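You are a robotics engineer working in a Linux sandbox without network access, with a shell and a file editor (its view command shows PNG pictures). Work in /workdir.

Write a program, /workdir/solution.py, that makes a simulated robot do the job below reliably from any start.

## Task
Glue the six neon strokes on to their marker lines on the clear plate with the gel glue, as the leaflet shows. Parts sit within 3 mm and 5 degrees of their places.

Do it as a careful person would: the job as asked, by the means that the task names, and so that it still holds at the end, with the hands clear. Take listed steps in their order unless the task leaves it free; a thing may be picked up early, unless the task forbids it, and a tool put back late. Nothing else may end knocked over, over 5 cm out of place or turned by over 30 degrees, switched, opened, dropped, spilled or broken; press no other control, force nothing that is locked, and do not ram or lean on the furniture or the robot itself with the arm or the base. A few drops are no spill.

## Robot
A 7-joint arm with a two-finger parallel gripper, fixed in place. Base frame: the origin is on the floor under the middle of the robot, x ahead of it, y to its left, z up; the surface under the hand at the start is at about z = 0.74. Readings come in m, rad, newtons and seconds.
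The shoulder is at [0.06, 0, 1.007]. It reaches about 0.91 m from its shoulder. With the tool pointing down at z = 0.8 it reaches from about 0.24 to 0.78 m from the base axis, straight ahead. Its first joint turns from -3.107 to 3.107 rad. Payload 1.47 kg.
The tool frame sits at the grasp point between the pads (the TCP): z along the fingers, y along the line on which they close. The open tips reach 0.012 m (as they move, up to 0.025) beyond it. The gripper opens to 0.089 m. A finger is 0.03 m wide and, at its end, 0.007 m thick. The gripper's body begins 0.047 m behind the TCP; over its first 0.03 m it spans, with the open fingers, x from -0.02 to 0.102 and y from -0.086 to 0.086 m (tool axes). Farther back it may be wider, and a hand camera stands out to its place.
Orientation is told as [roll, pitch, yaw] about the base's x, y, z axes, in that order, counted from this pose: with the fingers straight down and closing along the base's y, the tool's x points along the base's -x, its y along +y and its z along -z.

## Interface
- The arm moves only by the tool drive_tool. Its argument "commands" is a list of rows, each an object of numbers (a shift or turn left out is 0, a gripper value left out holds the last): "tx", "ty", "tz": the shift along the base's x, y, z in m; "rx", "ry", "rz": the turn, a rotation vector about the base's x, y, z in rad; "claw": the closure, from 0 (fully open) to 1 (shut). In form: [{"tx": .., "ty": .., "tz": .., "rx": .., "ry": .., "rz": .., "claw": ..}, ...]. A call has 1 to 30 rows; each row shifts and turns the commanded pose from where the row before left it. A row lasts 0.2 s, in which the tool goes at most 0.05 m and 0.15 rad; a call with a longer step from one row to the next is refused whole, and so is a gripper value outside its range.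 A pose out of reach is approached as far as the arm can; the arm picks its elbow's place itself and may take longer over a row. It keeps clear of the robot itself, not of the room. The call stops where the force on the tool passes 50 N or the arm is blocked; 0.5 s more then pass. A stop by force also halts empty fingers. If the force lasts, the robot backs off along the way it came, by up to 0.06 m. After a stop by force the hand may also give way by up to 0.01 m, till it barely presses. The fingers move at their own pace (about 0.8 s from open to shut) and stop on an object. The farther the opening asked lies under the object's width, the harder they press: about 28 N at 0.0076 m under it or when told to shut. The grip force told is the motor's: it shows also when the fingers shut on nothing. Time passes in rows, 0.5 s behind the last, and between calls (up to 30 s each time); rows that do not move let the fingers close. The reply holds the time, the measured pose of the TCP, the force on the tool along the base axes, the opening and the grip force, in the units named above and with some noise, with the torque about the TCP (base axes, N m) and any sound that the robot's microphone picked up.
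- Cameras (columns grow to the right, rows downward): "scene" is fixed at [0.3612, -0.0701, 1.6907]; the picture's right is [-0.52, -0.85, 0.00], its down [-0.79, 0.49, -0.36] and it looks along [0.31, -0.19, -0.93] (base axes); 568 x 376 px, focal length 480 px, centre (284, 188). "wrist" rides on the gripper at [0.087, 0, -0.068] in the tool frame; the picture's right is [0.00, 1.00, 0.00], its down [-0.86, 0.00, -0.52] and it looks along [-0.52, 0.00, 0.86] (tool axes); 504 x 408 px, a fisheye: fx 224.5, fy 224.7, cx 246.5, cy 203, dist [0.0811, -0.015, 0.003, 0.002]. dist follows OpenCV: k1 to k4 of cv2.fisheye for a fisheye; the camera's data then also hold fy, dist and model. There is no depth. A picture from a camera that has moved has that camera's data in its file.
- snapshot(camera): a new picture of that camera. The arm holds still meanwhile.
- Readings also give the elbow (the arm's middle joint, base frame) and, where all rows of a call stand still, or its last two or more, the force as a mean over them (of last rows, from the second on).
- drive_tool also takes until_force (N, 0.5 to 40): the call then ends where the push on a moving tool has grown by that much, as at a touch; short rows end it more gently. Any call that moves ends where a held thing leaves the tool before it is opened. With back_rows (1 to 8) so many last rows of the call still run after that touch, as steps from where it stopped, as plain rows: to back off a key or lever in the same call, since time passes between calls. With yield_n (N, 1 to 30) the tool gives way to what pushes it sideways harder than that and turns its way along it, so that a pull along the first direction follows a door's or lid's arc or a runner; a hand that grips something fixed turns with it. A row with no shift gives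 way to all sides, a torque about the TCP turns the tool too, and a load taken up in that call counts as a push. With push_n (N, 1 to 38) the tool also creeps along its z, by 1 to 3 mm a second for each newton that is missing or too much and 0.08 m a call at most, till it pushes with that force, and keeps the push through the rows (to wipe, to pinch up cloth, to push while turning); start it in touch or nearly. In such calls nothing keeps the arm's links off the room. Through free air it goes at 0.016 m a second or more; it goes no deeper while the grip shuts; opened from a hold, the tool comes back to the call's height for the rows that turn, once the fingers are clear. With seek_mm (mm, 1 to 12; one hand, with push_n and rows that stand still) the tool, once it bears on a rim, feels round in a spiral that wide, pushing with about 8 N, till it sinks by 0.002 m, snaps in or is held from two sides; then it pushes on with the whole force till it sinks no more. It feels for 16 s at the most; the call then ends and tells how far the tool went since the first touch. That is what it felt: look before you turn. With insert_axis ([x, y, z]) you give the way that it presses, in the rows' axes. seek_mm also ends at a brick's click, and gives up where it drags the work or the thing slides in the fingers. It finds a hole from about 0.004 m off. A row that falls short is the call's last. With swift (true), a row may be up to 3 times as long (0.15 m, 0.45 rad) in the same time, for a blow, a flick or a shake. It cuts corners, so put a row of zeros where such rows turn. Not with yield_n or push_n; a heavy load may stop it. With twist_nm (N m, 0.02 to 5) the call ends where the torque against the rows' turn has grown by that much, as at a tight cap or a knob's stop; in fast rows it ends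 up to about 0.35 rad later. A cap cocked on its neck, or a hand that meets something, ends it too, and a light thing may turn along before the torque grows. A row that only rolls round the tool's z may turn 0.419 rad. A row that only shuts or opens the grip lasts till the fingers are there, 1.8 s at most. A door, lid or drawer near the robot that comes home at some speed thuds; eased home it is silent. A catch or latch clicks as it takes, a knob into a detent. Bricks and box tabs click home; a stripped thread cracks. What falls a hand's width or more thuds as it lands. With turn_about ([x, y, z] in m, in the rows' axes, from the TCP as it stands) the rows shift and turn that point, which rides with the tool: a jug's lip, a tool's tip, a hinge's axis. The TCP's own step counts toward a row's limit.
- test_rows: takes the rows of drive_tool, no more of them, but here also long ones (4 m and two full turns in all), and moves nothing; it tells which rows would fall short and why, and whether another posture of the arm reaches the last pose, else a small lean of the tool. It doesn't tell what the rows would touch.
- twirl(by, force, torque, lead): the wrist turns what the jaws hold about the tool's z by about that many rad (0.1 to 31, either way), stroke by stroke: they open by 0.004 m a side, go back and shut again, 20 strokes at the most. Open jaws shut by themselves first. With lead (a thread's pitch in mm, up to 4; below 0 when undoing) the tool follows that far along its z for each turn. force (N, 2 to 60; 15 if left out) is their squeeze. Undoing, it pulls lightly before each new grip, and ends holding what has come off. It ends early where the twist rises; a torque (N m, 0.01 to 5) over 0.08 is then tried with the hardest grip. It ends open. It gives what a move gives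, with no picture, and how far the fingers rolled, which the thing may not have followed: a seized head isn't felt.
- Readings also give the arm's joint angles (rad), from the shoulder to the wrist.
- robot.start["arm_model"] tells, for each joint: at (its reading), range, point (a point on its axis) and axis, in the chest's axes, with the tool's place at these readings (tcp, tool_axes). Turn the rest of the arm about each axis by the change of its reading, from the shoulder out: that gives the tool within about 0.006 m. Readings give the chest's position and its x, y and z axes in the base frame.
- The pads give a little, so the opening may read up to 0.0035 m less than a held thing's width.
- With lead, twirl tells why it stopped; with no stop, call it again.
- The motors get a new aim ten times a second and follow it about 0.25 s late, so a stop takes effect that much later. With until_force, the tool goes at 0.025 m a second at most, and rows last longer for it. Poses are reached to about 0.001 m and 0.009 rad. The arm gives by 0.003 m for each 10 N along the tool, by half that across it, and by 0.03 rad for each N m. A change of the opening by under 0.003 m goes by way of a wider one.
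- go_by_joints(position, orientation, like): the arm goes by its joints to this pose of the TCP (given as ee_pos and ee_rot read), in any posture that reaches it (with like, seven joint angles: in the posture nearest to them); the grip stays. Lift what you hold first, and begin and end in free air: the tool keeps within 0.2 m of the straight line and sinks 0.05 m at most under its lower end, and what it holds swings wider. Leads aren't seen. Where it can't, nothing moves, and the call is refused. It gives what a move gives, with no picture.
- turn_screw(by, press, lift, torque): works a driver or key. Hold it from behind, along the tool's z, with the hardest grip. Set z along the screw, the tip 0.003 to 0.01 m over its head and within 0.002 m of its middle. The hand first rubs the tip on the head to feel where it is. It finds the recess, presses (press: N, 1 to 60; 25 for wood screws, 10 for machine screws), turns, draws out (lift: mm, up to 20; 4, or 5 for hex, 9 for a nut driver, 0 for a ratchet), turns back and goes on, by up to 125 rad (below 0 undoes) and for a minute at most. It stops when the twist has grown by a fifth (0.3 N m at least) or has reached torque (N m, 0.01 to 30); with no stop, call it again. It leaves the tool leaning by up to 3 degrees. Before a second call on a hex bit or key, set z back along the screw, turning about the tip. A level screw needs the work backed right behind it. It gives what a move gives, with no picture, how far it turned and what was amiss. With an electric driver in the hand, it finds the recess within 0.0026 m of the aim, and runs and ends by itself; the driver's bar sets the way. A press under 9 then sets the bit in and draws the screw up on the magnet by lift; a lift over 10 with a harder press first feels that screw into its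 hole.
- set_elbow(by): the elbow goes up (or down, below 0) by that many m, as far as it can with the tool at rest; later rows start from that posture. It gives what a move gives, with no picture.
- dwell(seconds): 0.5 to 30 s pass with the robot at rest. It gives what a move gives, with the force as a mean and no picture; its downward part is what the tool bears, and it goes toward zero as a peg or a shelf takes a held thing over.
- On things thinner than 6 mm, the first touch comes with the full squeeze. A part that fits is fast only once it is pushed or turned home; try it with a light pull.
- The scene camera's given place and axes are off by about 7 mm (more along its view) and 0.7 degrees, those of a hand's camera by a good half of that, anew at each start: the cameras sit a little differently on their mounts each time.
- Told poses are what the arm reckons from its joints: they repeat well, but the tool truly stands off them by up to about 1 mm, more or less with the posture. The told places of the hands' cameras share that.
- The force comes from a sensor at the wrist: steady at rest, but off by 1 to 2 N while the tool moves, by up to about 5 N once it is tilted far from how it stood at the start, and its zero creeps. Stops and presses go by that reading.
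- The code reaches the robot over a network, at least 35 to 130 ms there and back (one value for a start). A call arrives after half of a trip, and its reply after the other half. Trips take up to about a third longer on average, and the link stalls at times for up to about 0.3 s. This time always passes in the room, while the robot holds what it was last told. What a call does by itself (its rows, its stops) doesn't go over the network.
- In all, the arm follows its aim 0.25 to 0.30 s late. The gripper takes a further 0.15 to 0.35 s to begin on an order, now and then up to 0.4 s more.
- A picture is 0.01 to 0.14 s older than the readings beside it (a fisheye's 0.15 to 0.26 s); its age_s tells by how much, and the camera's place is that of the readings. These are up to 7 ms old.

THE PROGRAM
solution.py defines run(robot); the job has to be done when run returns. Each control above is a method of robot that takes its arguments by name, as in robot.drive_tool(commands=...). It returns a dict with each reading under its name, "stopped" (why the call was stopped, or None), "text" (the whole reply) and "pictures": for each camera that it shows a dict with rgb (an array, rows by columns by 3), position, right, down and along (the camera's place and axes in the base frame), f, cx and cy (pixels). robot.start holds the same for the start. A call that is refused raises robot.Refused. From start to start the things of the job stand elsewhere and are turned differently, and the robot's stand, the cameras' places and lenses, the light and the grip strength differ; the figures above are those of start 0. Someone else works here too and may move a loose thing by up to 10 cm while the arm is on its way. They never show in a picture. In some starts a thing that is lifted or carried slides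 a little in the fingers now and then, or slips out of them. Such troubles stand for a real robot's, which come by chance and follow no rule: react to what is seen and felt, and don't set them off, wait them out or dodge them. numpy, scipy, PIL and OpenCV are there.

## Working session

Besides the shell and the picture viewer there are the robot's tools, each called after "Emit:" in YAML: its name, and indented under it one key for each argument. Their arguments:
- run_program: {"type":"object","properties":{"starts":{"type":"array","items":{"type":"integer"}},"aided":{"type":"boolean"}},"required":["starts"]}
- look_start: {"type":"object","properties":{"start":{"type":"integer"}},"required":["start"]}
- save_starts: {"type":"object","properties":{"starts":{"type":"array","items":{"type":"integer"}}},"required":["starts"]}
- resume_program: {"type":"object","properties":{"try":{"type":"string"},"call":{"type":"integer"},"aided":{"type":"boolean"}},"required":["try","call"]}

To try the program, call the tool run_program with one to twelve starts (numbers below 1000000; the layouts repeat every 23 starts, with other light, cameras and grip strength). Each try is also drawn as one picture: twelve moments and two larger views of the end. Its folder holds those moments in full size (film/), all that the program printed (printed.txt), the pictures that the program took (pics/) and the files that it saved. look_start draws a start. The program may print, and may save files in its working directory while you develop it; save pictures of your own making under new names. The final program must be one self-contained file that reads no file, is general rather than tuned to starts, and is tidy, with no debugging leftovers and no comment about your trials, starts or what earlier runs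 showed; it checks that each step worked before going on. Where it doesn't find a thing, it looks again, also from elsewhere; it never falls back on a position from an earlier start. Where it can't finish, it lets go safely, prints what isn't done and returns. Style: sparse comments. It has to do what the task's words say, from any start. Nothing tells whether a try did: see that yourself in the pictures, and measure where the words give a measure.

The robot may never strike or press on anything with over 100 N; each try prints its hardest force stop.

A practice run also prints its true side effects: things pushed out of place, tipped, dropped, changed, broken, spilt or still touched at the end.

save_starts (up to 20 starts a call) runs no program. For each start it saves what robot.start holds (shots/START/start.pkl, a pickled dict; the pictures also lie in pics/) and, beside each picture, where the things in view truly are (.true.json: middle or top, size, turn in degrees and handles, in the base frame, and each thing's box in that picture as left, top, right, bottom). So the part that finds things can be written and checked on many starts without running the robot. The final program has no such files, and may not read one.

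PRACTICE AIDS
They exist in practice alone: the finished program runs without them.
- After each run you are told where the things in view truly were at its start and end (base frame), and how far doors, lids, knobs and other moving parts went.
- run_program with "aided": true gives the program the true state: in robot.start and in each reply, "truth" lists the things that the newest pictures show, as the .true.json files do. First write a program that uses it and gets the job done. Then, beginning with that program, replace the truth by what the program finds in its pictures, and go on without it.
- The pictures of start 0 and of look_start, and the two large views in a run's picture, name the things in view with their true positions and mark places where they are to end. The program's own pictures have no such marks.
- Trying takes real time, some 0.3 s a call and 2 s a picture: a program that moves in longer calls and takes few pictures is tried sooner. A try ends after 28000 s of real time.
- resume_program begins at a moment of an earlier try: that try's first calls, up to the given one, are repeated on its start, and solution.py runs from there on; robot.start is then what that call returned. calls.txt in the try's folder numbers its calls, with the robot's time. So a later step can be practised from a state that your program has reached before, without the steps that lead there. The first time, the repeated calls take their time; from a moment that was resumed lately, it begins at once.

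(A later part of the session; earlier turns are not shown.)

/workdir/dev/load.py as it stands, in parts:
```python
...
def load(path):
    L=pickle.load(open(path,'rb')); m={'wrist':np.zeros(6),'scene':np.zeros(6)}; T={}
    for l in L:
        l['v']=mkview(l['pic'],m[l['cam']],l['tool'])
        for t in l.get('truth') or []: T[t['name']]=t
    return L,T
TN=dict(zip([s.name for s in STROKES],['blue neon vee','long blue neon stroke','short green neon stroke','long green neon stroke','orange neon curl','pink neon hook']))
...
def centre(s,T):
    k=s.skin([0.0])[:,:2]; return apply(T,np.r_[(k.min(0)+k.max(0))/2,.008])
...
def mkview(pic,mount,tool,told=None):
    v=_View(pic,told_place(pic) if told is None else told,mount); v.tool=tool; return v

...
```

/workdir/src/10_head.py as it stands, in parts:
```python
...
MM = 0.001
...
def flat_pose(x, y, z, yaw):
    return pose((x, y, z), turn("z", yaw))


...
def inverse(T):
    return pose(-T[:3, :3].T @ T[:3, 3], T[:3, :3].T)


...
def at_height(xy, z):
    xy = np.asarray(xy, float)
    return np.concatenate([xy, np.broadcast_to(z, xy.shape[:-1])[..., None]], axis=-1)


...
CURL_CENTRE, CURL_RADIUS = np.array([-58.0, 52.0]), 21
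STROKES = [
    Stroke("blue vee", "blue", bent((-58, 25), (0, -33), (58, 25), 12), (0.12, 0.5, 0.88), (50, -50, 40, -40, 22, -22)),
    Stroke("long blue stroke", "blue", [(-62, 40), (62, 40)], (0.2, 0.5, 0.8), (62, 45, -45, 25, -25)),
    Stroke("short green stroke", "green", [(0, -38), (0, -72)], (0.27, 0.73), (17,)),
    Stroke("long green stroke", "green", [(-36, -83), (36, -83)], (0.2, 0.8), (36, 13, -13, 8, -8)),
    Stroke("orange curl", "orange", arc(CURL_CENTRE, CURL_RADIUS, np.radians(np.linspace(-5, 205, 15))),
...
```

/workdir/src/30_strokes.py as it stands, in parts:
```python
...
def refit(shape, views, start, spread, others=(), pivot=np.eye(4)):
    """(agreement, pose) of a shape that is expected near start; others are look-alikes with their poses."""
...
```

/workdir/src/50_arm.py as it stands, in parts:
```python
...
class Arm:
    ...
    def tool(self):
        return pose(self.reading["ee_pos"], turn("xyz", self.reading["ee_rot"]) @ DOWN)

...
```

```bash
cd /workdir; tail -22 runs/051_start131/out.txt | cut -c1-190; cat > dev/t78.py <<'E'
exec(open('/workdir/dev/load.py').read())
import re,sys
s=STROKES[4]; rows=[]
for d in sorted(glob.glob('runs/051_*')):
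    L=pickle.load(open(d+'/log.pkl','rb')); cur=None
    for line in open(d+'/out.txt'):
        w=line.split()
        if len(w)>2 and w[2] in('CLOSED','LIFTED','carry','PRESSED'):
            c=L[int(w[1][1:])]; t={t['name']:t for t in c['truth']}.get(TN[s.name])
            if w[2]=='CLOSED': cur=[]
            if cur is None or not t or not c['held']: cur=None; continue
            v=mkview(c['pic'],c['mount'],c['tool'],c['told']); start=c['tool']@c['in_hand']; tool=inverse(c['in_hand'])
            pinch=flat_pose(*(at_height(CURL_CENTRE*MM,.01)-s.home[:3,3]),np.arctan2(-tool[0,1],tool[1,1])); F=(start@pinch)[:3,:3]
            sc,T=refit(s,[v],start,(.005,.3*MM,0,0,0,.05),[],pinch)
            e=(t['centre']-centre(s,start))@F*1000
            cur.append([e[0],e[2],t['tilt'],((centre(s,T)-centre(s,start))@F)[0]*1000,c['opening']*1000-49])
            if w[2]=='PRESSED' and len(cur)==4: rows.append(cur)
A=np.array(rows); print(A.shape); np.set_printoptions(precision=1)
print('true x sd',A[:,:,0].std(0),'resid mean',(A[:,:,3]-A[:,:,0]).mean(0),'sd',(A[:,:,3]-A[:,:,0]).std(0))
for a in A:
    if np.abs(a[:,0]).max()>1.7 or np.abs(a[:,1]).max()>2.5: print(' | '.join(' '.join(f'{x:5.1f}' for x in r) for r in a))
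E
python3 dev/t78.py
```

```text
 888.0 p146 down [-0.5  0.2  0.   0.1  0.   0.7] [0.3, -0.4, 1.7] 4.4
 893.2 p147 over orange curl 0.99 [-0.   0.5 -0.7] err [0.2 0.  0.2] -1 tilt 0 cost 0.25
 900.8 p148 CLOSED 0.0497 err [ 0.2 -0.6  0.2] 0 tilt 0
 900.8 p148 took [ 0.1 -0.3  0.4  0.   0.2 -0.7] [0.5, 0.0, 0.5]
 902.9 p149 LIFTED 0.0497 err [ 0.1 -0.7  0.8] 0 tilt 0
 902.9 p149 route 0 0 9
 906.5 p150 carry orange curl 0 0.0497 err [-0.7 -0.4  0.5] -0 tilt 0
 912.3 p150 down [ 0.1  0.1 -0.2  0.1  0.1  0.5] [-0.1, -0.3, 2.6] 4.6
 912.3 p151 PRESSED 0.0497 err [-0.3 -0.1 -0. ] -0 tilt 0
 914.8 p151 route 0 0 9
 917.3 p151 TROUBLE the arm did not get there (stopped in row 9: the held thing left the tool; the commanded pose is now the measured one) | -0.0001, 0.0001, 1.0071] chest axes: [[1.0, 0.000
 936.5 p158 made out orange curl 0.92 Stroke [638.9  48.1 741.6  -1.2  -5.5 -83.6] 5
 953.4 p162 made out orange curl 0.92 Stroke [638.6  47.6 742.5  -3.   -4.7 -82.8] 5
 953.4 p162 twin 5 0.568 0.294 h 2.8
 953.4 p162 twin 175 0 0.282 h 0.4
 953.4 p162 seen Stroke err [0.5 0.1 0.6] 0 tilt 5
 961.1 p163 over orange curl 0.96 [-0.2  0.1  0.5] err [0.6 0.2 0.6] 1 tilt 5 cost 0.0
 968.6 p163 pull 1.7 [0.3, 1.1, 0.0] 0.0497
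 970.7 p163 pull -0.7 [0.1, -0.1, 0.5] 0.0497
 980.4 p163 pull 3.3 [-4.1, 11.0, 4.9] 0.0497
 988.0 p163 pull 0.9 [2.2, -1.1, 3.3] 0.0497
 990.5 p163 TROUBLE the orange curl has stuck to the plate where it fell | -0.108] elbow: [0.265, 0.0219, 1.2218] joints allow a turn about the tool's z of: [3.84, -3.491] chest position: [-
(60, 4, 5)
true x sd [0.8 1.  1.2 3.6] resid mean [-0.2 -0.1 -0.5 -0.8] sd [0.7 0.9 2.  4. ]
 -0.0  -0.2   0.0  -0.6   0.6 |   0.5   0.2   0.0   0.6   0.6 |   0.5  -8.5  41.0  -0.7   0.6 |   0.1  -8.6  41.0  -4.0   0.6
 -0.9  -0.2   0.0  -0.7   0.7 |  -2.3  -0.1   3.0  -2.3   0.7 |  -4.3   0.5   5.0  -4.3   0.7 |  -3.8  -0.2   2.0  -3.9   0.7
 -1.5   0.7   0.0  -1.8   1.1 |  -1.1   0.3   0.0  -2.0   1.1 |  -2.7   1.1   0.0  -1.6   1.1 |  -2.8   0.9   0.0  -1.6   1.1
 -2.0   0.3   0.0  -0.8   0.7 |  -1.5   0.4   0.0  -0.8   0.7 |  -2.0  -0.1   1.0  -1.0   0.7 |  -1.3   0.9   0.0  -0.7   0.7
 -1.3   0.7   0.0  -0.6   0.7 |  -1.0   0.8   0.0  -0.4   0.7 |  -2.6   1.5   2.0  -2.3   0.7 |  -2.7   0.4   2.0  -2.3   0.7
 -2.0   0.7   0.0  -1.5   0.7 |  -1.8   0.2   0.0  -1.1   0.7 |  -2.0   0.3   0.0  -1.1   0.7 |  -1.5   0.7   0.0  -0.9   0.7
 -1.1   0.7   0.0  -0.9   0.7 |  -0.7   0.7   0.0  -0.4   0.7 |  -1.5   0.7   0.0  -0.5   0.7 |  -1.8   0.8   0.0  -0.4   0.7
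 -1.5   0.7   0.0  -0.9   0.7 |  -1.3   0.9   0.0  -0.6   0.7 |  -2.0   0.2   0.0  -0.6   0.7 |  -1.6   0.9   0.0  -0.4   0.7
 -0.8  -1.7   0.0  -1.4   0.5 |  -0.5  -2.6   0.0  -1.7   0.5 |  -2.2   1.4   1.0  -1.7   0.5 |  -2.5   2.1   1.0  -1.5   0.5
 -2.5  -1.7   0.0  -2.6   0.5 |  -2.8  -1.9   0.0  -2.6   0.5 |  -1.9  -2.4   0.0  -2.8   0.5 |  -2.1  -1.8   0.0  -2.3   0.5
  2.4  -0.8   0.0   0.4   1.1 |   1.9  -1.2   0.0   1.2   1.1 |   2.1  -1.8   0.0   1.2   1.1 |   2.3  -1.3   0.0   0.5   1.1
  1.6  -2.4   0.0  -1.6   0.5 |   2.9  -1.9   2.0   0.1   0.5 |   2.6  -2.4   0.0   0.1   0.5 |   3.0  -1.9   0.0  -0.6   0.5
  0.2  -1.8   0.0  -0.6   0.5 |  -0.2  -1.9   0.0  -1.0   0.5 |   1.2 -15.8  52.0  -9.2   0.2 |  15.1 -25.4   0.0  -3.0  -1.3
 -0.6  -1.7   0.0  -0.5   0.5 |  -0.6  -3.7  10.0  -3.7   0.5 |  -0.9  -4.1  10.0  -3.4   0.5 |  -0.3  -1.8   0.0  -1.6   0.5
 -0.7  -1.7   0.0  -0.6   0.5 |  -0.9  -1.5   0.0  -1.2   0.5 |  -1.7 -12.8  45.0  -8.2   0.5 |  10.0 -21.4   0.0  -5.6  -1.0
 -0.3  -0.1   0.0  -0.4   0.6 |  -0.2  -0.1   0.0  -0.5   0.6 |  -2.8  -0.5   3.0  -2.8   0.6 |  -2.5  -0.0   1.0  -2.3   0.6
 -0.5  -0.1   0.0  -0.6   0.6 |  -0.4  -0.5   0.0  -0.5   0.6 |   1.1 -12.6  63.0  -6.5   0.3 |  18.5 -23.8   0.0  -0.2  -1.0
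```

```bash
cd /workdir; ls; wc -l src/*.py; cat dev/build.sh; ls runs | tail -20
```

```text
bak
dev
pics
runs
shots
solution.py
src
start0
  304 src/10_head.py
  230 src/20_view.py
  167 src/30_strokes.py
  191 src/35_things.py
  186 src/50_arm.py
  332 src/60_room.py
  681 src/70_job.py
 2091 total
#!/bin/bash
# build.sh [final | extra.py ...]
cd /workdir
python3 - "$@" <<'P'
import sys,glob
final=sys.argv[1:]==['final']
files=sorted(glob.glob('src/*.py'))+([] if final else ['dev/dbg.py']+sys.argv[1:])
text='\n\n\n'.join(open(f).read().strip('\n') for f in files)+'\n'
if final: text=''.join(l for l in text.splitlines(True) if not l.rstrip().endswith('# dbg'))
open('solution.py','w').write(text)
P
python3 -c "exec(open('/workdir/solution.py').read())"
049_start141
049_start145
049_start146
049_start147
049_start148
049_start149
049_start150
049_start151
049_start152
049_start153
050_start147
050_start148
050_start151
050_start153
051_start126
051_start131
051_start136
051_start145
051_start147
051_start148
```

```bash
cd /workdir; cat src/70_job.py
```

```text
# ---------------------------------------------------------------- the job

TOLERANCE = 4 * MM, np.radians(5)  # with 1 mm for what the pictures may be out by
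WET_TIME, FETCH_TIME, SET_TIME = 56.0, 15.0, 16.5
HOVER, CARRY, HOP = 0.06, 0.032, 7 * MM
BOTTLE_CARRY = 0.04  # low, but the nozzle stays off the plate if the bottle slides
SNAP_FORCE = 16.0  # frees what has fallen on to one dot of glue, and leaves the plate in its stops
PRESSED = 0.7 * MM  # by how much a gentle touch reads low
# by how much a way may be raised, and pulled towards the robot
DETOURS = [(0, 0), (0, 0.05), (0.012, 0), (0, 0.11), (0.04, 0), (0.04, 0.05), (0.09, 0.03), (0.09, 0.09), (0.16, 0.16)]
# winding, lean, and the hand's place from the plate: ahead, to the left, up
WIDE_VIEWS = [(0.3, 0.0, -0.17, -0.17, 0.25), (0.3, 0.0, -0.17, 0.19, 0.25), (0.3, 0.3, -0.03, 0.28, 0.22),
              (0.3, 0.3, -0.03, 0.0, 0.22), (0.3, 0.3, -0.05, -0.26, 0.22)]
VARIANTS = [(0, 0, 0, 0, 0), (0.5, 0, 0, 0.07, 0), (-0.6, 0, 0, -0.07, 0)]
CLOSE_VIEWS = [(0.4, 0.35, -0.03, -0.01, 0.12), (0.4, -0.2, 0.02, 0.01, 0.09), (2.0, 0.0, -0.01, 0.02, 0.09),
               (3.3, 0.0, -0.03, 0.0, 0.11), (4.6, 0.0, 0.0, -0.02, 0.09)]


def viewpoint(plate, winding, lean, *offset):
    p = plate[:3, 3] + offset
    return within_reach(hand(p, bearing(p) + winding, lean))


def offset_between(A, B):
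    d = change(A, B)
    return norm(d[:3]), norm(d[3:])


class Job:
    def __init__(self, robot):
        self.arm = Arm(robot)
        self.room = None
        self.glued = {}
        self.held = None
        self.in_hand = None
        self.seen_in_hand = None
        self.surveyed = []
        self.width = 0.0
        self.winding = 0.0
        self.dry_at = 0.0
        self.dot_rounds = dict.fromkeys(STROKES, 0)
        self.seen_overturned = dict.fromkeys(STROKES, 0)

    @property
    def loose(self):
        return [s for s in STROKES if s not in self.glued]

    # ------------------------------------------------------------ getting about

    def route(self, goal, opening):
        """The lowest clear way to the goal."""
        points, least, step = hand_points(round(max(opening, self.arm.opening), 3)), 0.065, 0.045
        if self.held:
            hull, step = apply(self.in_hand, self.held.hull), 0.028
            points = np.vstack([points, hull])
            hang = -min((hull @ T[2, :3]).min() for T in (self.arm.aim, goal))
            least = hang + (BOTTLE_CARRY if self.held is BOTTLE else CARRY)
        for height, pull in DETOURS:
            across = sweep(self.arm.polar, to_polar(goal), self.room.table + least + height, pull)
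            way = in_steps([self.arm.aim, *across, goal], step)
            gaps = [self.room.clearance(apply(T, points), [self.held]) for T in way]
            ends = np.minimum(gaps[0] + 2 * MM * np.arange(len(way)), gaps[-1] + 2 * MM * np.arange(len(way))[::-1])
            if np.all(gaps >= np.minimum(ends, 6 * MM) - 1e-6):
                break
        dbg("route", height, pull, len(way)) if self.held else 0  # dbg
        return way

    def travel(self, goal, opening=None):
        way = self.route(goal, opening or 0)
        if not self.arm.can_follow(way):
            dbg("cannot follow", self.arm.reading["joint angles"])  # dbg
            self.refold(to_polar(goal))
            way = self.route(goal, opening or 0)
        self.arm.move(way, opening=opening, rest=1)

    def refold(self, towards):
        """Go up and back, and from there by the joints into the plain posture."""
        here = self.arm.polar
        high = np.array([0.45, here[1], 1.0, 0, 0, np.clip(here[5], 0.3, 2 * np.pi - 0.3)])
        self.arm.follow(self.route(from_polar(high), 0))
        high[[1, 5]] = towards[[1, 5]]
        self.arm.refold(from_polar(high))

    def pictures(self, plate, places):
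        views = []
        for place in places:
            goal = viewpoint(plate, *place)
            if self.room:
                self.travel(goal, 0.0)
            else:
                self.arm.move(sweep(self.arm.polar, to_polar(goal), 0.9, 0) + [goal], opening=0.0, rest=2)
            views.append(self.arm.look())
        return views

    # ------------------------------------------------------------ looking round

    def spot_plate(self):
        arm = self.arm
        spots = [spot_plate(arm.view(p, name)) for name, p in arm.robot.start["pictures"].items()]
        for b in (0.0, 0.6, -0.6):
            if max(spots)[0] > 0.6:
                break
            arm.refold(from_polar([0.45, b, 1.05, 0, 0, 0.4]))
            arm.wait(0.5)
            spots += [spot_plate(arm.look(name)) for name in arm.mounts]
        score, x, y, yaw = max(spots)
        if score < 0.5:
            raise Trouble("the marked plate is not to be seen")
        return flat_pose(x, y, TABLE_Z + PLATE_RISE, yaw)

    def feel_level(self, plate):
        """The plate's height, by a touch of the shut fingers on a bare part of it."""
        spot = apply(plate, (0.065, -0.045, finger_reach(0) + 8 * MM))
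        goal = hand(spot, bearing(spot) + 4.6)
        self.arm.move(sweep(self.arm.polar, to_polar(goal), spot[2] + 0.03, 0) + [goal], rest=1)
        if not self.arm.feel(shifted(goal, -0.02 * UP), step=1.5 * MM):
            raise Trouble("the plate was not felt")
        self.arm.wait(0.5)
        level = self.arm.tool[2, 3] - finger_reach(0) + PRESSED
        dbg("level", round(level, 4), "fit", round(plate[2, 3], 4))  # dbg
        self.arm.rise(0.07)
        return level

    def survey(self, attempt):
        plate = self.spot_plate()
        self.arm.refold(from_polar([0.42, bearing(plate[:3, 3]), 1.0, 0, 0, 0.3]))
        views = self.pictures(plate, [*np.add(WIDE_VIEWS, VARIANTS[attempt]), *CLOSE_VIEWS])
        plate = calibrate(views, plate, False)
        plate[2, 3] = self.feel_level(plate)
        plate = calibrate(views, plate, True)
        self.surveyed += views
        holder = find_holder(self.surveyed, plate[2, 3] - PLATE_RISE + HOLDER_FLOOR)
        if holder is None:
            raise Trouble("the glue bottle is not to be seen")
        self.room = Room(plate, holder, find_leaflets(views, plate), bare_table(views))
        self.find_strokes(views, STROKES)
        dbg_survey(self, views)  # dbg

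    def find_strokes(self, views, strokes):
        for stroke in strokes:
            T = find(stroke, views, self.room.table)
            if T is not None:
                self.room.forget(stroke)
                self.room.things[stroke] = T
        self.room.note_clutter()

    def examine(self, thing, place):
        """Look closely from four sides; gives the shape that the thing shows there, or None."""
        room, views = self.room, []
        for winding in (0.5, 2.0, 4.3, 5.8)[::1 if self.arm.polar[5] < np.pi else -1]:
            goal = hand(at_height(place[:2], room.table + 0.085), bearing(place) + winding) @ pose((-0.015, 0, 0))
            for _ in range(25):
                if not room.allows(goal, 0.08):
                    goal = within_reach(shifted(goal, 0.01 * (UP / 3 - outward(place))))
            self.travel(goal, 0.08)
            views.append(self.arm.look())
        room.forget(thing)
        score, shape, T = make_out(thing, views, room, place, 0.12)
        if score < 0.55:
            return None
        if isinstance(shape, Fallen):
            T = facing(shape, views, T)
        else:
            shape, T = right_way_up(thing, views, room, T, 0.12 * self.seen_overturned[thing])
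            self.seen_overturned[thing] += tilt_of(T) > 2.8
        room.things[shape] = T
        dbg("seen", type(shape).__name__, dbg_err(shape, T))  # dbg
        if self.arm.contorted:
            self.refold(self.arm.polar)
        return shape

    def locate(self, thing):
        """The shape that the thing shows now; the table is looked over if its place is not known."""
        room = self.room
        shape = next((s for s in room.things if s.name == thing.name), None)
        for variant, radius in zip(VARIANTS, (0.5, 0.7, 1.0)):
            if shape:
                break
            views = self.pictures(room.plate, np.add(WIDE_VIEWS, variant))
            self.find_strokes(views, [s for s in self.loose if s is not thing
                                      and not {FALLEN.get(s), TUMBLED[s]} & set(room.things)])
            if thing is BOTTLE and find(BOTTLE_IN_HOLDER, views, room.holder[2, 3]) is not None:
                return BOTTLE_IN_HOLDER
            score, _, T = make_out(thing, views, room, room.plate[:3, 3], radius)
            shape = score > 0.33 and self.examine(thing, T[:3, 3])
        if not shape:
            raise Trouble(f"the {thing.name} is not to be seen")
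        return shape

    def trim_plate(self, view):
        room = self.room.with_thing(self.held, self.held_at) if self.held else self.room
        plate, marks = track_plate(view, room.plate, self.loose, room.things.items())
        dbg("plate", marks, show(inverse(self.room.plate) @ plate)[[0, 1, 5]])  # dbg
        if marks >= 8:
            self.room.plate = plate
            self.room.things.update({stroke: plate @ place for stroke, place in self.glued.items()})

    # ------------------------------------------------------------ holding things

    def grasp(self, thing, width, meant, T):
        """Close on the thing at T; the hand was meant to stand at meant, and the pads centre what they close on."""
        self.arm.fingers(0.0)
        if not -4 * MM < self.arm.opening - width < 3 * MM:
            self.arm.fingers(width + 0.012)
            raise Trouble(f"the fingers did not close on the {thing.name}")
        missed = (inverse(meant) @ self.arm.tool)[:3, 3] * [1, 0, 1]
        self.held, self.in_hand, self.width = thing, shifted(inverse(meant) @ T, -missed), width
        self.seen_in_hand = None

    def release(self, opening):
        self.arm.fingers(opening)
        self.held = None

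    @property
    def held_at(self):
        return self.arm.tool @ self.in_hand

    def still_holding(self):
        if self.arm.opening < self.width - 4.5 * MM:
            self.held = None
        return self.held is not None

    def confirm_hold(self):
        name = self.held.name
        if not self.still_holding():
            raise Trouble(f"the {name} slipped out of the fingers")

    def look_at_held(self):
        self.confirm_hold()
        return self.arm.look()

    def hover(self, grip):
        """Go over the shape and see just where it is; tells whether the grip still suits."""
        room, shape = self.room, grip.shape
        T = room.things[shape]
        self.travel(within_reach(shifted(grip.taking(T), HOVER * UP)), grip.spread)
        view = self.arm.look()
        score, seen = refit(shape, [view], T, ON_LEVEL, room.others(shape), pose(rotation=T[:3, :3].T))
        dbg("over", shape.name, round(score, 2), show(inverse(T) @ seen)[[0, 1, 5]], dbg_err(shape, seen), "cost", round(grip.cost, 2))  # dbg
        if score < (0.75 if room.flat_on_table(shape) and shape in STROKES else 0.45):
            room.forget(shape)
            self.find_strokes([view], [shape] if shape in STROKES else [])
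            return False
        room.things[shape] = seen
        distance, angle = offset_between(T, seen)
        return distance < 3 * MM and angle < 0.05 or distance < 0.01 and angle < 0.15 and grip.can_take(room, seen)

    def holds_fast(self, width, force=2.0):
        """Nudge what stands between the fingers both ways: if glued, it runs the plate into its stops."""
        arm, start, opening = self.arm, self.arm.aim, self.arm.opening
        arm.fingers(width - 3 * MM)

        def stops(way):
            arm.feel(shifted(start, way * (4.5 + force / 2) * MM * start[:3, 1] * [1, 1, 0]), force, step=0.5 * MM)
            dbg("pull", show(inverse(start) @ arm.tool)[1], arm.reading["wrist_force"], arm.opening)  # dbg
            return abs((inverse(start) @ arm.tool)[1, 3]) < 3.5 * MM

        fast = stops(1) and stops(-1)
        arm.feel(start, force=4, step=MM)
        arm.fingers(opening)
        return fast

    def take(self, grip):
        arm, room, shape = self.arm, self.room, grip.shape
        T = room.things[shape]
        goal = grip.taking(T)
        near = shifted(goal, shape.height * UP)
        arm.move([shifted(goal, LIFT * UP), near], 0.02)
        arm.settle((0, 0, 0), near[:3, 3])
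        arm.feel(shifted(arm.aim, -shape.height * UP), force=3, step=4 * MM)
        if arm.tool[2, 3] - goal[2, 3] > max(4 * MM, shape.height / 2 - 5 * MM):
            room.forget(shape)
            raise Trouble(f"the fingers met something at the {shape.name}")
        if (room.by_the_plate(apply(T, shape.hull)).any()
                and self.holds_fast(grip.width) and self.holds_fast(grip.width, SNAP_FORCE)):
            raise Stuck(f"the {shape.name} has stuck to the plate where it fell")
        self.grasp(shape, grip.width, goal, goal @ inverse(grip.holding(T)) @ T)
        dbg("took", show(inverse(goal) @ arm.tool), arm.reading["wrist_force"])  # dbg
        room.forget(shape)
        arm.rise(max(room.table + CARRY - T[2, 3], 0.02))

    def carry(self, T):
        """Bring the held thing over T, low enough for a fall to do no harm; gives a picture."""
        foot = apply(T, self.held.hull)[:, 2].min()
        self.travel(within_reach(shifted(T @ inverse(self.in_hand), (self.room.table + CARRY - foot) * UP)))
        self.arm.wait(0.5)
        return self.look_at_held()

    def lower(self, T, force=10.0, depth=0.7 * MM):
        """Press the held thing down at T, in a light grip so that it levels; gives how much too high the hand stays."""
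        arm, goal = self.arm, T @ inverse(self.in_hand)
        arm.move([shifted(goal, max(arm.aim[2, 3] - goal[2, 3], 0.02) * UP)], 0.02)
        arm.feel(shifted(goal, 0.01 * UP), force, 5 * MM)
        self.confirm_hold()
        arm.fingers(self.width - 2 * MM)
        if arm.tool[2, 3] - goal[2, 3] < 0.014:
            arm.settle(self.in_hand[:3, 3], T[:3, 3] + 0.01 * UP)
            arm.feel(shifted(arm.aim, (goal[2, 3] - depth - arm.tool[2, 3]) * UP), force)
        dbg("down", show(inverse(T) @ self.held_at), arm.reading["wrist_force"], arm.reading["gripper_force"])  # dbg
        return arm.tool[2, 3] - goal[2, 3]

    def leave(self, T):
        self.room.things[self.held] = T
        self.release(self.width + 0.005)

    def set_aside(self, T):
        self.carry(T)
        if self.lower(T) > 5 * MM:
            self.arm.feel(T @ inverse(self.in_hand), force=15, step=4 * MM)
        self.leave(T)
        self.arm.rise(LIFT)

    def lay_aside(self):
        room, shape = self.room, self.held

        def can_leave(T):
            return room.allows(T @ inverse(self.in_hand), round(self.width + 0.005, 3), [shape], LIFT)

        wanted = [grip for grip, _ in placing_ways(room, shape)] if shape in STROKES else []
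        for grips_after in (wanted, []):
            rest = resting_place(room, shape, grips_after, can_leave, self.arm.tool[:3, 3])
< truncated lines 322-366 >
...ore, 2), show(inverse(start) @ T), round(self.arm.opening, 4), "old", dbg_err(BOTTLE, start), "new", dbg_err(BOTTLE, T))  # dbg
        if score > 0.5 and norm((T - start)[:3, 3]) > 3.5 * MM:
            self.in_hand = inverse(self.arm.tool) @ T
        self.track_roll(view)
        return view

    def track_roll(self, view):
        """A roll along the pads is nearly in the line of sight, so it is told by comparing pictures of one hold."""
        score, T = refit(BOTTLE, [view], self.held_at, ROLLED, pivot=pinch_of(BOTTLE, self.in_hand))
        seen = apply(inverse(self.arm.tool), T[:3, 3])
        if self.seen_in_hand is None:
            self.seen_in_hand = seen
        moved = (seen - self.seen_in_hand) @ self.in_hand[:3, :3]
        if score > 0.8 and norm(moved) > 2.5 * MM:
            self.seen_in_hand = seen
            if abs(moved[2]) < 1.5 * MM:
                self.in_hand = self.in_hand @ pose(at_height(moved[:2], 0))
                dbg("ROLLED", moved * 1000, dbg_err(BOTTLE, self.held_at))  # dbg

    def confirm_bottle_home(self):
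        score, _ = refit(BOTTLE_IN_HOLDER, [self.arm.look()], self.room.holder, UPRIGHT)
        dbg("holder", round(score, 2), show(inverse(self.room.holder) @ _)[:2], dbg_err(BOTTLE, self.room.holder))  # dbg
        self.room.bottle_home = score > 0.45
        if not self.room.bottle_home:
            raise Trouble("the glue bottle is not in its holder")

    def take_bottle(self, grip, winding):
        arm, room = self.arm, self.room
        standing = bottle_at(room.holder[:3, 3], winding)
        goal = standing @ grip
        self.travel(goal @ pose((0, 0, -HOVER)), 0.05)
        self.confirm_bottle_home()
        arm.move([goal], 0.02)
        arm.settle((0, 0, 0), goal[:3, 3])
        self.grasp(BOTTLE, 2 * BOTTLE.RADIUS, goal, standing)
        self.winding, room.bottle_home = winding, False
        dbg("gripped", show(inverse(goal) @ arm.tool), arm.reading["wrist_force"])  # dbg
        arm.move([arm.raised(BOTTLE_LIFT)], 0.02, rest=1)
        self.check_bottle()
        short = room.holder[2, 3] + BOTTLE_LIFT - self.held_at[2, 3]
        if short > 4 * MM:
            arm.rise(short)

    def nozzle_at(self, tip):
        return bottle_at(tip, self.winding) @ inverse(self.in_hand)

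    def off_the_holder(self):
        """Tool poses that take the bottle from over its holder down to carrying height."""
        floor = self.room.holder[:3, 3]
        way = (self.room.plate[:3, 3] - floor) * [1, 1, 0]
        return [within_reach(self.nozzle_at(floor + way * aside / norm(way) + height * UP), 0.008)
                for aside, height in ((0, BOTTLE_LIFT), (0.03, BOTTLE_LIFT), (0.05, BOTTLE_CARRY - HOLDER_FLOOR))]

    def return_bottle(self):
        arm, floor = self.arm, self.room.holder[:3, 3]

        def short():
            return self.held_at[2, 3] - floor[2]

        self.travel(self.off_the_holder()[-1])
        self.check_bottle()
        arm.move(self.off_the_holder()[1::-1], 0.025, rest=1)
        for _ in range(2):
            self.check_bottle()
            arm.move([self.nozzle_at(floor + h * UP) for h in (BOTTLE_LIFT, 0.024)], 0.02)
            arm.settle(self.in_hand[:3, 3], floor + 0.024 * UP)
            arm.feel(shifted(arm.aim, -0.028 * UP), force=3, step=5 * MM)
            dbg("returned", show(inverse(pose(floor)) @ self.held_at)[:3], arm.reading["wrist_force"])  # dbg
            if 0.011 < short() < 0.022:
                arm.seek_down()
                dbg("sought", show(inverse(pose(floor)) @ self.held_at)[:3], arm.reading["stopped"])  # dbg
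            if abs(short()) < 8 * MM and norm(self.held_at[:2, 3] - floor[:2]) < 7 * MM:
                self.release(0.05)
                arm.move([arm.aim @ pose((0, 0, -HOVER))], 0.03, rest=1)
                return self.confirm_bottle_home()
            arm.rise(BOTTLE_LIFT - short())
        raise Trouble("the glue bottle did not go into its holder")

    def lay_bottle_down(self):
        """Lay the bottle on the table, as flat as the hand can hold it, so that it can be taken anew."""
        arm, spot = self.arm, next(free_spots(self.room, FALLEN[BOTTLE], self.arm.tool[:3, 3]), None)
        if spot is None:
            raise Trouble("there is no room to put the glue bottle down")
        T = min((hand(spot, bearing(spot) + 0.3, lean) @ self.in_hand for lean in np.arange(-0.7, 0.75, 0.1)),
                key=lambda P: abs(P[2, 2]))
        self.carry(shifted(T, spot - apply(T, (0, 0, BOTTLE.TOP / 2))))
        arm.feel(shifted(arm.aim, -LIFT * UP), step=5 * MM)
        self.release(0.05)
        arm.rise(LIFT)

    def dab(self, dot):
        """Touch the nozzle to this spot from just above it; gives the time of the touch."""
        arm = self.arm
        if self.held_at[2, 3] - dot[2] > 2 * HOP and arm.feel(self.nozzle_at(dot + HOP * UP), step=5 * MM):
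            dbg("EARLY touch", self.held_at[2, 3] - dot[2])  # dbg
            arm.rise(HOP)
        else:
            arm.settle(self.in_hand[:3, 3], dot + HOP * UP)
        if not arm.feel(shifted(arm.aim, (dot[2] - HOP - self.held_at[2, 3]) * UP)):
            raise Trouble("the nozzle did not touch the plate")
        dbg("dot", show(inverse(pose(dot)) @ self.held_at)[:3], arm.reading["wrist_force"])  # dbg
        self.confirm_hold()
        sag = self.held_at[2, 3] + PRESSED - dot[2]
        if abs(sag) > 1.5 * MM:
            self.in_hand = self.in_hand @ pose(-sag * UP)
        return arm.time

    def dot_glue(self, stroke, next_winding):
        """Dot the stroke's line and put the bottle back; gives the time of the first dot."""
        arm, room = self.arm, self.room
        runs, low = stroke.dots + (0, 7, -7)[self.dot_rounds[stroke] % 3] * MM, BOTTLE_CARRY - PLATE_RISE

        def line(s, height=0.0):
            return apply(room.plate @ stroke.home, at_height(stroke.along(s)[0], height))

        grip, winding = min(islice(bottle_ways(room, line(runs)), 4), default=(None, None),
                            key=lambda way: abs(way[1] % (2 * np.pi) - next_winding) + 10 * abs(way[1]))
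        if grip is None:
            raise Trouble("the glue bottle is out of reach")
        self.take_bottle(grip, winding)
        arm.move(self.off_the_holder(), 0.025)
        self.travel(self.nozzle_at(line(runs[0], low)))
        self.trim_plate(self.check_bottle())
        self.dot_rounds[stroke] += 1
        first = self.dab(line(runs[0]))
        for a, b in zip(runs, runs[1:]):
            arm.move([self.nozzle_at(p) for p in line(np.linspace(a, b, int((b - a) / 0.02) + 2), HOP)], rest=1)
            self.dab(line(b))
        arm.move([arm.raised(low), within_reach(self.nozzle_at(line(runs, low).mean(0)))], 0.025, rest=1)
        view = self.check_bottle()
        seen = sum(dot_shows(view, room.plate, stroke, s) for s in runs)
        dbg("dots seen", seen, "of", len(runs))  # dbg
        self.return_bottle()
        if seen < len(runs) - 1:
            raise Trouble("the glue dots do not show on the line")
        return first

    def retrieve_bottle(self):
        """Find the dropped bottle and stand it in its holder again."""
        for _ in range(5):
            fallen = self.locate(BOTTLE)
            if fallen is BOTTLE_IN_HOLDER:
                self.room.bottle_home = True
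                return
            way = self.ready_way(fallen, uprighting_ways(self.room))
            if way:
                grip, self.winding = way
                self.take(grip)
                self.held, self.in_hand = BOTTLE, self.in_hand @ fallen.upright
                return self.return_bottle()
        raise Trouble("the glue bottle could not be picked up")

    # ------------------------------------------------------------ the strokes

    def stand_up(self, grip, spot, side):
        """Stand a fallen stroke on its cut end, take it anew by its walls and set it on its foot."""
        arm, fallen = self.arm, grip.shape
        T, way_round = on_end(grip, spot, side)
        self.take(grip)
        self.carry(T)
        if abs(self.lower(T, force=1.5, depth=4 * MM)) > 5 * MM:
            raise Trouble(f"the {fallen.name} would not stand on its end")
        self.release(TURNING_ROOM)
        dbg("on end", arm.reading["joint angles"])  # dbg
        arm.move(way_round, 0.02, rest=1)
        arm.settle((0, 0, 0), way_round[-1][:3, 3])
        arm.look()  # dbg
        dbg("round", arm.reading["joint angles"])  # dbg
        self.grasp(fallen.thing, 2 * HALF_WIDTH, way_round[-1], T @ fallen.upright)
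        arm.rise(LIFT)
        self.lay_aside()

    def turn_over(self, tumbled):
        grip, rest = turning_way(self.room, tumbled) or (None, None)
        if grip is None:
            return self.rake(tumbled)
        dbg("turning", round(grip.width, 3), "tilts", np.degrees([tilt_of(self.room.things[tumbled]), tilt_of(rest), np.pi - tilt_of(grip.taking(self.room.things[tumbled])), np.pi - tilt_of(grip.holding(rest))]).round(), "fall", round(apply(rest, tumbled.hull)[:, 2].min() - self.room.table, 4))  # dbg
        if self.hover(grip):
            self.take(grip)
            self.carry(rest)
            self.lower(rest, force=2.0)
            self.release(grip.spread)
            self.arm.move([self.arm.aim @ pose((0, 0, -0.025))], 0.01)
            self.arm.rise(LIFT)
            self.examine(tumbled.thing, rest[:3, 3])

    def lay_ready(self, stroke):
        """Hover over the stroke, standing ready; gives a grip and the home that it can be taken to."""
        for _ in range(10):
            shape = self.locate(stroke)
            if shape is TUMBLED[stroke]:
                self.turn_over(shape)
                continue
            way = self.ready_way(shape, (placing_ways if shape is stroke else upending_ways)(self.room, shape))
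            if way and shape is stroke:
                return way
            if way:
                self.stand_up(*way)
        raise Trouble(f"the {stroke.name} could not be laid ready")

    def mount(self, stroke):
        arm, room = self.arm, self.room
        if arm.contorted:
            self.refold(arm.polar)
        grip, home = self.lay_ready(stroke)
        if arm.time > self.dry_at - FETCH_TIME:
            self.dry_at = self.dot_glue(stroke, arm.polar[5]) + WET_TIME
            grip, home = self.lay_ready(stroke)
        if arm.time > self.dry_at - FETCH_TIME:
            raise Trouble("the glue is too old")
        self.take(grip)
        view = self.carry(room.plate @ home)
        self.trim_plate(view)
        area = mismatch(stroke, view, self.held_at, room.others(stroke))
        dbg("carry", stroke.name, area, round(self.arm.opening, 4), dbg_err(stroke, self.held_at))  # dbg
        dbg("glue age", round(arm.time - self.dry_at + WET_TIME, 1))  # dbg
        if area > (100 if stroke.straight else 1200):
            raise Trouble(f"the {stroke.name} has slid in the fingers")
        self.dry_at = 0.0
        if self.lower(room.plate @ home) > 0.012:
            arm.rise(LIFT)
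            raise Trouble(f"the {stroke.name} met something above the plate")
        self.leave(room.plate @ home)
        self.trim_plate(arm.look())
        dbg("off", dbg_true(stroke))  # dbg
        arm.wait(SET_TIME)
        if not self.holds_fast(grip.width):
            raise Trouble(f"the {stroke.name} did not stick")
        self.glued[stroke] = home

    def misplaced(self):
        """Look over the finished sign; gives the strokes that are not seen to stand on their lines."""
        room, astray = self.room, []
        views = self.pictures(room.plate, CLOSE_VIEWS[2:])
        seen = {s: refit(s, views, room.things[s], ON_LEVEL, room.others(s)) for s in STROKES}
        play = np.median([(T - room.things[s])[:3, 3] for s, (_, T) in seen.items()], axis=0)
        plate = shifted(room.plate, play.clip(-1.5 * MM, 1.5 * MM))
        for stroke, (score, T) in seen.items():
            offsets = [offset_between(plate @ home, T) for home in stroke.homes]
            dbg("final", stroke.name, round(score, 2), np.array(min(offsets, key=lambda o: o[1])) * [1000, 57.3], dbg_true(stroke))  # dbg
            if score < 0.5 or not np.less(offsets, TOLERANCE).all(1).any():
                astray.append(stroke)
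        return astray

    # ------------------------------------------------------------ the whole job

    def put_away(self):
        """Put away whatever is held and lift the hand clear."""
        arm = self.arm
        if self.held:
            arm.wait(1.0)
        if self.still_holding() and self.held is BOTTLE:
            with suppress(Trouble):
                self.return_bottle()
        if self.still_holding():
            (self.lay_bottle_down if self.held is BOTTLE else self.lay_aside)()
        arm.follow([arm.raised(TABLE_Z + 0.09 - arm.aim[2, 3])], 0.02)

    def glue_on(self, stroke):
        self.put_away()
        if not self.room.bottle_home:
            self.retrieve_bottle()
        try:
            self.mount(stroke)
        except Stuck:
            if stroke not in self.room.things:
                raise
            self.glued[stroke] = inverse(self.room.plate) @ self.room.things[stroke]

    def persist(self, step, tries):
        for attempt in range(tries):
            try:
                return step(attempt)
            except (Trouble, self.arm.robot.Refused) as trouble:
                dbg("TROUBLE", trouble, "|", self.arm.reading["text"][-200:].replace("\n", " "))  # dbg
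                self.arm.look()  # dbg
                self.arm.look("scene")  # dbg
                if attempt == tries - 1 or isinstance(trouble, Stuck):
                    raise
                print(f"{trouble}; trying again")

    def work(self):
        self.persist(self.survey, len(VARIANTS))
        for stroke in STROKES:
            dbg("====", stroke.name)  # dbg
            self.persist(lambda _: self.glue_on(stroke), 8)
        self.put_away()
        for stroke in self.misplaced():
            print(f"not done: the {stroke.name} is glued on, but is not seen to stand on its line")
        self.refold(self.arm.polar)

    def give_up(self):
        """Leave nothing in the hand, and the hand clear."""
        arm = self.arm
        try:
            self.put_away()
        except (Trouble, arm.robot.Refused):
            if self.held:
                arm.feel(shifted(arm.aim, (TABLE_Z - arm.aim[2, 3]) * UP), force=3, step=5 * MM)
                self.release(self.width + 0.02)
            arm.follow([arm.raised(0.1)], 0.02)


def run(robot):
    job = Job(robot)
    dbg_start(job)  # dbg
    try:
        job.work()
    except Exception as trouble:
        job.give_up()
        print("stopped:", trouble)
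        for stroke in job.loose:
            print(f"not done: the {stroke.name} is not glued on its line")
        if job.room and not job.room.bottle_home:
            print("not done: the glue bottle is not back in its holder")
    dbg_end(job)  # dbg
```

```bash
cd /workdir; sed -n 318,370p src/70_job.py; cat src/50_arm.py
```

```text
        wanted = [grip for grip, _ in placing_ways(room, shape)] if shape in STROKES else []
        for grips_after in (wanted, []):
            rest = resting_place(room, shape, grips_after, can_leave, self.arm.tool[:3, 3])
            if rest is not None:
                return self.set_aside(rest)
        raise Trouble(f"there is no room to put the {shape.name} down")

    def rake(self, shape):
        """Draw a thing that the hand cannot take into the open."""
        arm, (tool, shift) = self.arm, raking_way(self.room, shape)
        place = apply(self.room.things[shape], shape.core).mean(0) + shift / 2
        dbg("rake", shape.name, show(tool), shift * 1000, dbg_err(shape, self.room.things[shape]))  # dbg
        self.travel(shifted(tool, RAKE_RISE * UP), 0.0)
        arm.feel(tool, force=3, step=4 * MM)
        dbg("touched", show(inverse(pose(tool[:3, 3])) @ arm.tool)[:3], arm.reading["wrist_force"])  # dbg
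        arm.feel(shifted(arm.aim, shift), force=6, step=5 * MM)
        dbg("raked", show(inverse(pose(tool[:3, 3])) @ arm.tool)[:3], arm.reading["wrist_force"], arm.reading["stopped"])  # dbg
        arm.move([arm.raised(LIFT)], 0.02)
        self.examine(shape.thing, place)

    def ready_way(self, shape, ways):
        """Hover over the shape with the first of these grips that can take it. If none can, it is laid
        somewhere better; then, or if it is not as expected, None is given."""
        room, T = self.room, self.room.things[shape]
        way = next((way for way in ways if room.flat_on_table(shape) and way[0].can_take(room, T)), None)
        if way:
            return way if self.hover(way[0]) else None
        grip, rest = staging_way(room, shape, [way[0] for way in ways]) or (None, None)
        if grip is None:
            self.rake(shape)
        elif self.hover(grip):
            self.take(grip)
            self.set_aside(rest)
            if shape not in STROKES:
                self.examine(shape.thing, rest[:3, 3])
        return None

    # ------------------------------------------------------------ the glue

    def check_bottle(self):
        """Look how the bottle sits in the fingers; gives the picture."""
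        view, start, pinch = self.look_at_held(), self.held_at, pinch_of(BOTTLE, self.in_hand)
        score, T = 0.0, start
        for sag, spread in ((0, SAGGED), (0.012, SAGGED), (0.024, SAGGED), (0.036, SAGGED), (0, SWUNG), (0.02, SWUNG)):
            if score < 0.75:
                fit = refit(BOTTLE, [view], start @ pose(-sag * UP), spread, pivot=pinch)
                score, T = max((score, T), fit, key=lambda f: f[0])
        dbg("hold", BOTTLE.name, round(score, 2), show(inverse(start) @ T), round(self.arm.opening, 4), "old", dbg_err(BOTTLE, start), "new", dbg_err(BOTTLE, T))  # dbg
        if score > 0.5 and norm((T - start)[:3, 3]) > 3.5 * MM:
            self.in_hand = inverse(self.arm.tool) @ T
        self.track_roll(view)
        return view
# ---------------------------------------------------------------- the arm

def spare_reach(T):
    """How much the arm could still stretch at this tool pose."""
    flange = T[..., :3, 3] - 0.247 * T[..., :3, 2] - SHOULDER
    along = (flange * T[..., :3, 2]).sum(-1)
    across = np.sqrt(np.maximum(norm(flange) ** 2 - along ** 2, 0))
    return 0.649 - np.hypot(along, across - 0.076)


def to_polar(T):
    """Radius, bearing, height, tilt (two parts) and winding of a tool pose, about the first joint.

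    The last joint can't wind through 0, where the camera points at the robot."""
    b = bearing(T[:3, 3])
    R = turn("z", -b) @ T[:3, :3] @ DOWN
    tilt = np.cross(UP, R[:, 2])
    tilt *= np.arccos(np.clip(R[2, 2], -1, 1)) / (norm(tilt) + 1e-12)
    winding = yaw_of(Rotation.from_rotvec(-tilt).as_matrix() @ R) % (2 * np.pi)
    return np.array([norm(T[:2, 3] - SHOULDER[:2]), b, T[2, 3], tilt[0], tilt[1], winding])


def from_polar(v):
    position = [SHOULDER[0] + v[0] * np.cos(v[1]), SHOULDER[1] + v[0] * np.sin(v[1]), v[2]]
    tilt = Rotation.from_rotvec([v[3], v[4], 0]).as_matrix()
    return pose(position, turn("z", v[1]) @ tilt @ turn("z", v[5]) @ DOWN)


def within_reach(T, spare=0.012):
    for _ in range(60):
        if spare_reach(T) >= spare:
            break
        T = shifted(T, -4 * MM * outward(T[:3, 3]))
    return T


def sweep(start, end, height, pull):
    """Poses from one polar pose to another, raised to height and pulled towards the robot between."""
    span = np.abs(end - start)
    n = int(np.ceil(max(np.hypot(span[0], span[1] * max(start[0], end[0])) / 0.04,
                        (abs(end[5] + end[1] - start[5] - start[1]) + norm(span[3:5])) / 0.125, 1)))
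    poses = []
    for share in np.linspace(0, 1, n + 1):
        v = start + share * (end - start)
        v[0] = min(v[0], max(max(start[0], end[0]) - pull, 0.4))
        v[2] = max(v[2], height)
        poses.append(within_reach(from_polar(v)))
    return poses


def change(A, B):
    return np.r_[B[:3, 3] - A[:3, 3], Rotation.from_matrix(B[:3, :3] @ A[:3, :3].T).as_rotvec()]


def in_steps(poses, step):
    """The way through these poses, cut into steps that fit a row."""
    way = poses[:1]
    for A, B in zip(poses, poses[1:]):
        d = change(A, B)
        n = int(np.ceil(max(norm(d[:3]) / step, norm(d[3:]) / 0.14) - 1e-6))
        way += [pose(A[:3, 3] + d[:3] * k / n, Rotation.from_rotvec(d[3:] * k / n).as_matrix() @ A[:3, :3])
                for k in range(1, n + 1)]
    return way


def rows_for(poses):
    return [dict(zip(("tx", "ty", "tz", "rx", "ry", "rz"), change(A, B).tolist())) for A, B in zip(poses, poses[1:])]


def claw(opening):
    return float(np.clip(1 - opening / MAX_OPENING, 0, 1))


class Arm:
    def __init__(self, robot):
        self.robot = robot
        self.reading = robot.start
        self.aim = self.tool
        self.mounts = {"wrist": np.zeros(6), "scene": np.zeros(6)}
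        self.on_hand = inverse(self.tool) @ told_place(robot.start["pictures"]["wrist"])

    @property
    def tool(self):
        return pose(self.reading["ee_pos"], turn("xyz", self.reading["ee_rot"]) @ DOWN)

    @property
    def opening(self):
        return self.reading["opening"]

    @property
    def time(self):
        return self.reading["time_s"]

    @property
    def polar(self):
        v = to_polar(self.aim)
        v[5] += 2 * np.pi * np.round((np.pi - self.reading["joint angles"][6] - v[5]) / (2 * np.pi))
        return v

    def view(self, picture, camera):
        told = self.tool @ self.on_hand if camera == "wrist" else told_place(picture)
        return View(picture, told, self.mounts[camera])

    def look(self, camera="wrist"):
        return dbg_look(self, camera)  # dbg
        return self.view(self.robot.snapshot(camera=camera)["pictures"][camera], camera)

    def wait(self, seconds):
        self.reading = self.robot.dwell(seconds=seconds)

    def follow(self, poses, step=0.045, opening=None, rest=0, **options):
        """Drive through the poses, then rest for some rows; tells whether the arm got there."""
        rows = rows_for(in_steps([self.aim] + poses, step)) + [{"tz": 0.0} for _ in range(rest)] or [{"tz": 0.0}]
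        if opening is not None:
            rows[0]["claw"] = claw(opening)
        self.aim = poses[-1]
        for k in range(0, len(rows), 30):
            self.reading = self.robot.drive_tool(commands=rows[k:k + 30], **options)
            if self.reading["stopped"]:
                break
        off = change(self.aim, self.tool)
        failed = bool(self.reading["stopped"]) or norm(off[:3]) > 4 * MM or norm(off[3:]) > 0.03
        if failed:
            self.aim = self.tool if norm(off[3:]) > 0.03 else shifted(self.aim, off[:3])
        return not failed

    def move(self, poses, step=0.045, **options):
        if self.follow(poses, step, **options):
            return
        nearly = not self.reading["stopped"] and norm((poses[-1] - self.tool)[:3, 3]) < 0.015
        if not (nearly and self.follow(poses[-1:], step, rest=1)):
            raise Trouble(f"the arm did not get there ({self.reading['stopped'] or 'out of reach'})")

    def rise(self, height, **options):
        self.move([shifted(self.aim, height * UP)], 0.02, **options)

    def raised(self, height):
        """The aim, raised by as much of this height as the arm can reach."""
        return next((T for T in (shifted(self.aim, h * UP) for h in np.arange(height, 0, -4 * MM))
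                     if spare_reach(T) > 0.008), self.aim)

    def feel(self, goal, force=2.0, step=2.5 * MM):
        """Go gently towards the goal; tells whether something was touched."""
        return not self.follow([goal], step, until_force=force)

    def seek_down(self):
        """Feel round on a rim for the hole."""
        self.reading = self.robot.drive_tool(commands=[{"tz": 0.0}] * 3, push_n=5, seek_mm=5, insert_axis=[0, 0, -1])
        self.aim = self.tool

    @property
    def contorted(self):
        joints = self.reading["joint angles"]
        return abs(joints[2]) > 0.5 or joints[5] < 0

    def refold(self, T):
        """Go by the joints into the plain posture, elbow up; by way of a place nearby, if need be."""
        v = to_polar(T)
        for detour in ([], [(0.08, 0, 0.08, 0, 0, np.pi - v[5])], [(-0.05, 0.3, 0.12, 0, 0, 2.0 - v[5])]):
            try:
                for stop in [v + d for d in detour] + [v]:
                    P = from_polar(stop)
                    self.reading = self.robot.go_by_joints(
                        position=P[:3, 3].tolist(), like=[stop[1], 0.2, 0.0, 1.8, 0.0, 1.1, np.pi - stop[5]],
                        orientation=Rotation.from_matrix(P[:3, :3] @ DOWN).as_euler("xyz").tolist())
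                    self.aim = self.tool
                return
            except self.robot.Refused:
                dbg("refused", self.reading["joint angles"])  # dbg
                continue
        raise Trouble("the arm found no way into its plain posture")

    def can_follow(self, poses):
        picks = [self.aim] + poses[::-1][::len(poses) // 30 + 1][::-1]
        return "fall short" not in self.robot.test_rows(commands=rows_for(picks))["text"]

    def settle(self, point, goal):
        """Trim the aim until this point of the tool frame stands at the goal."""
        for _ in range(2):
            error = goal - apply(self.tool, point)
            if norm(error) < 0.7 * MM:
                break
            self.move([shifted(self.aim, 0.8 * error)])

    def fingers(self, opening):
        self.reading = self.robot.drive_tool(commands=[{"claw": claw(opening)}])
```

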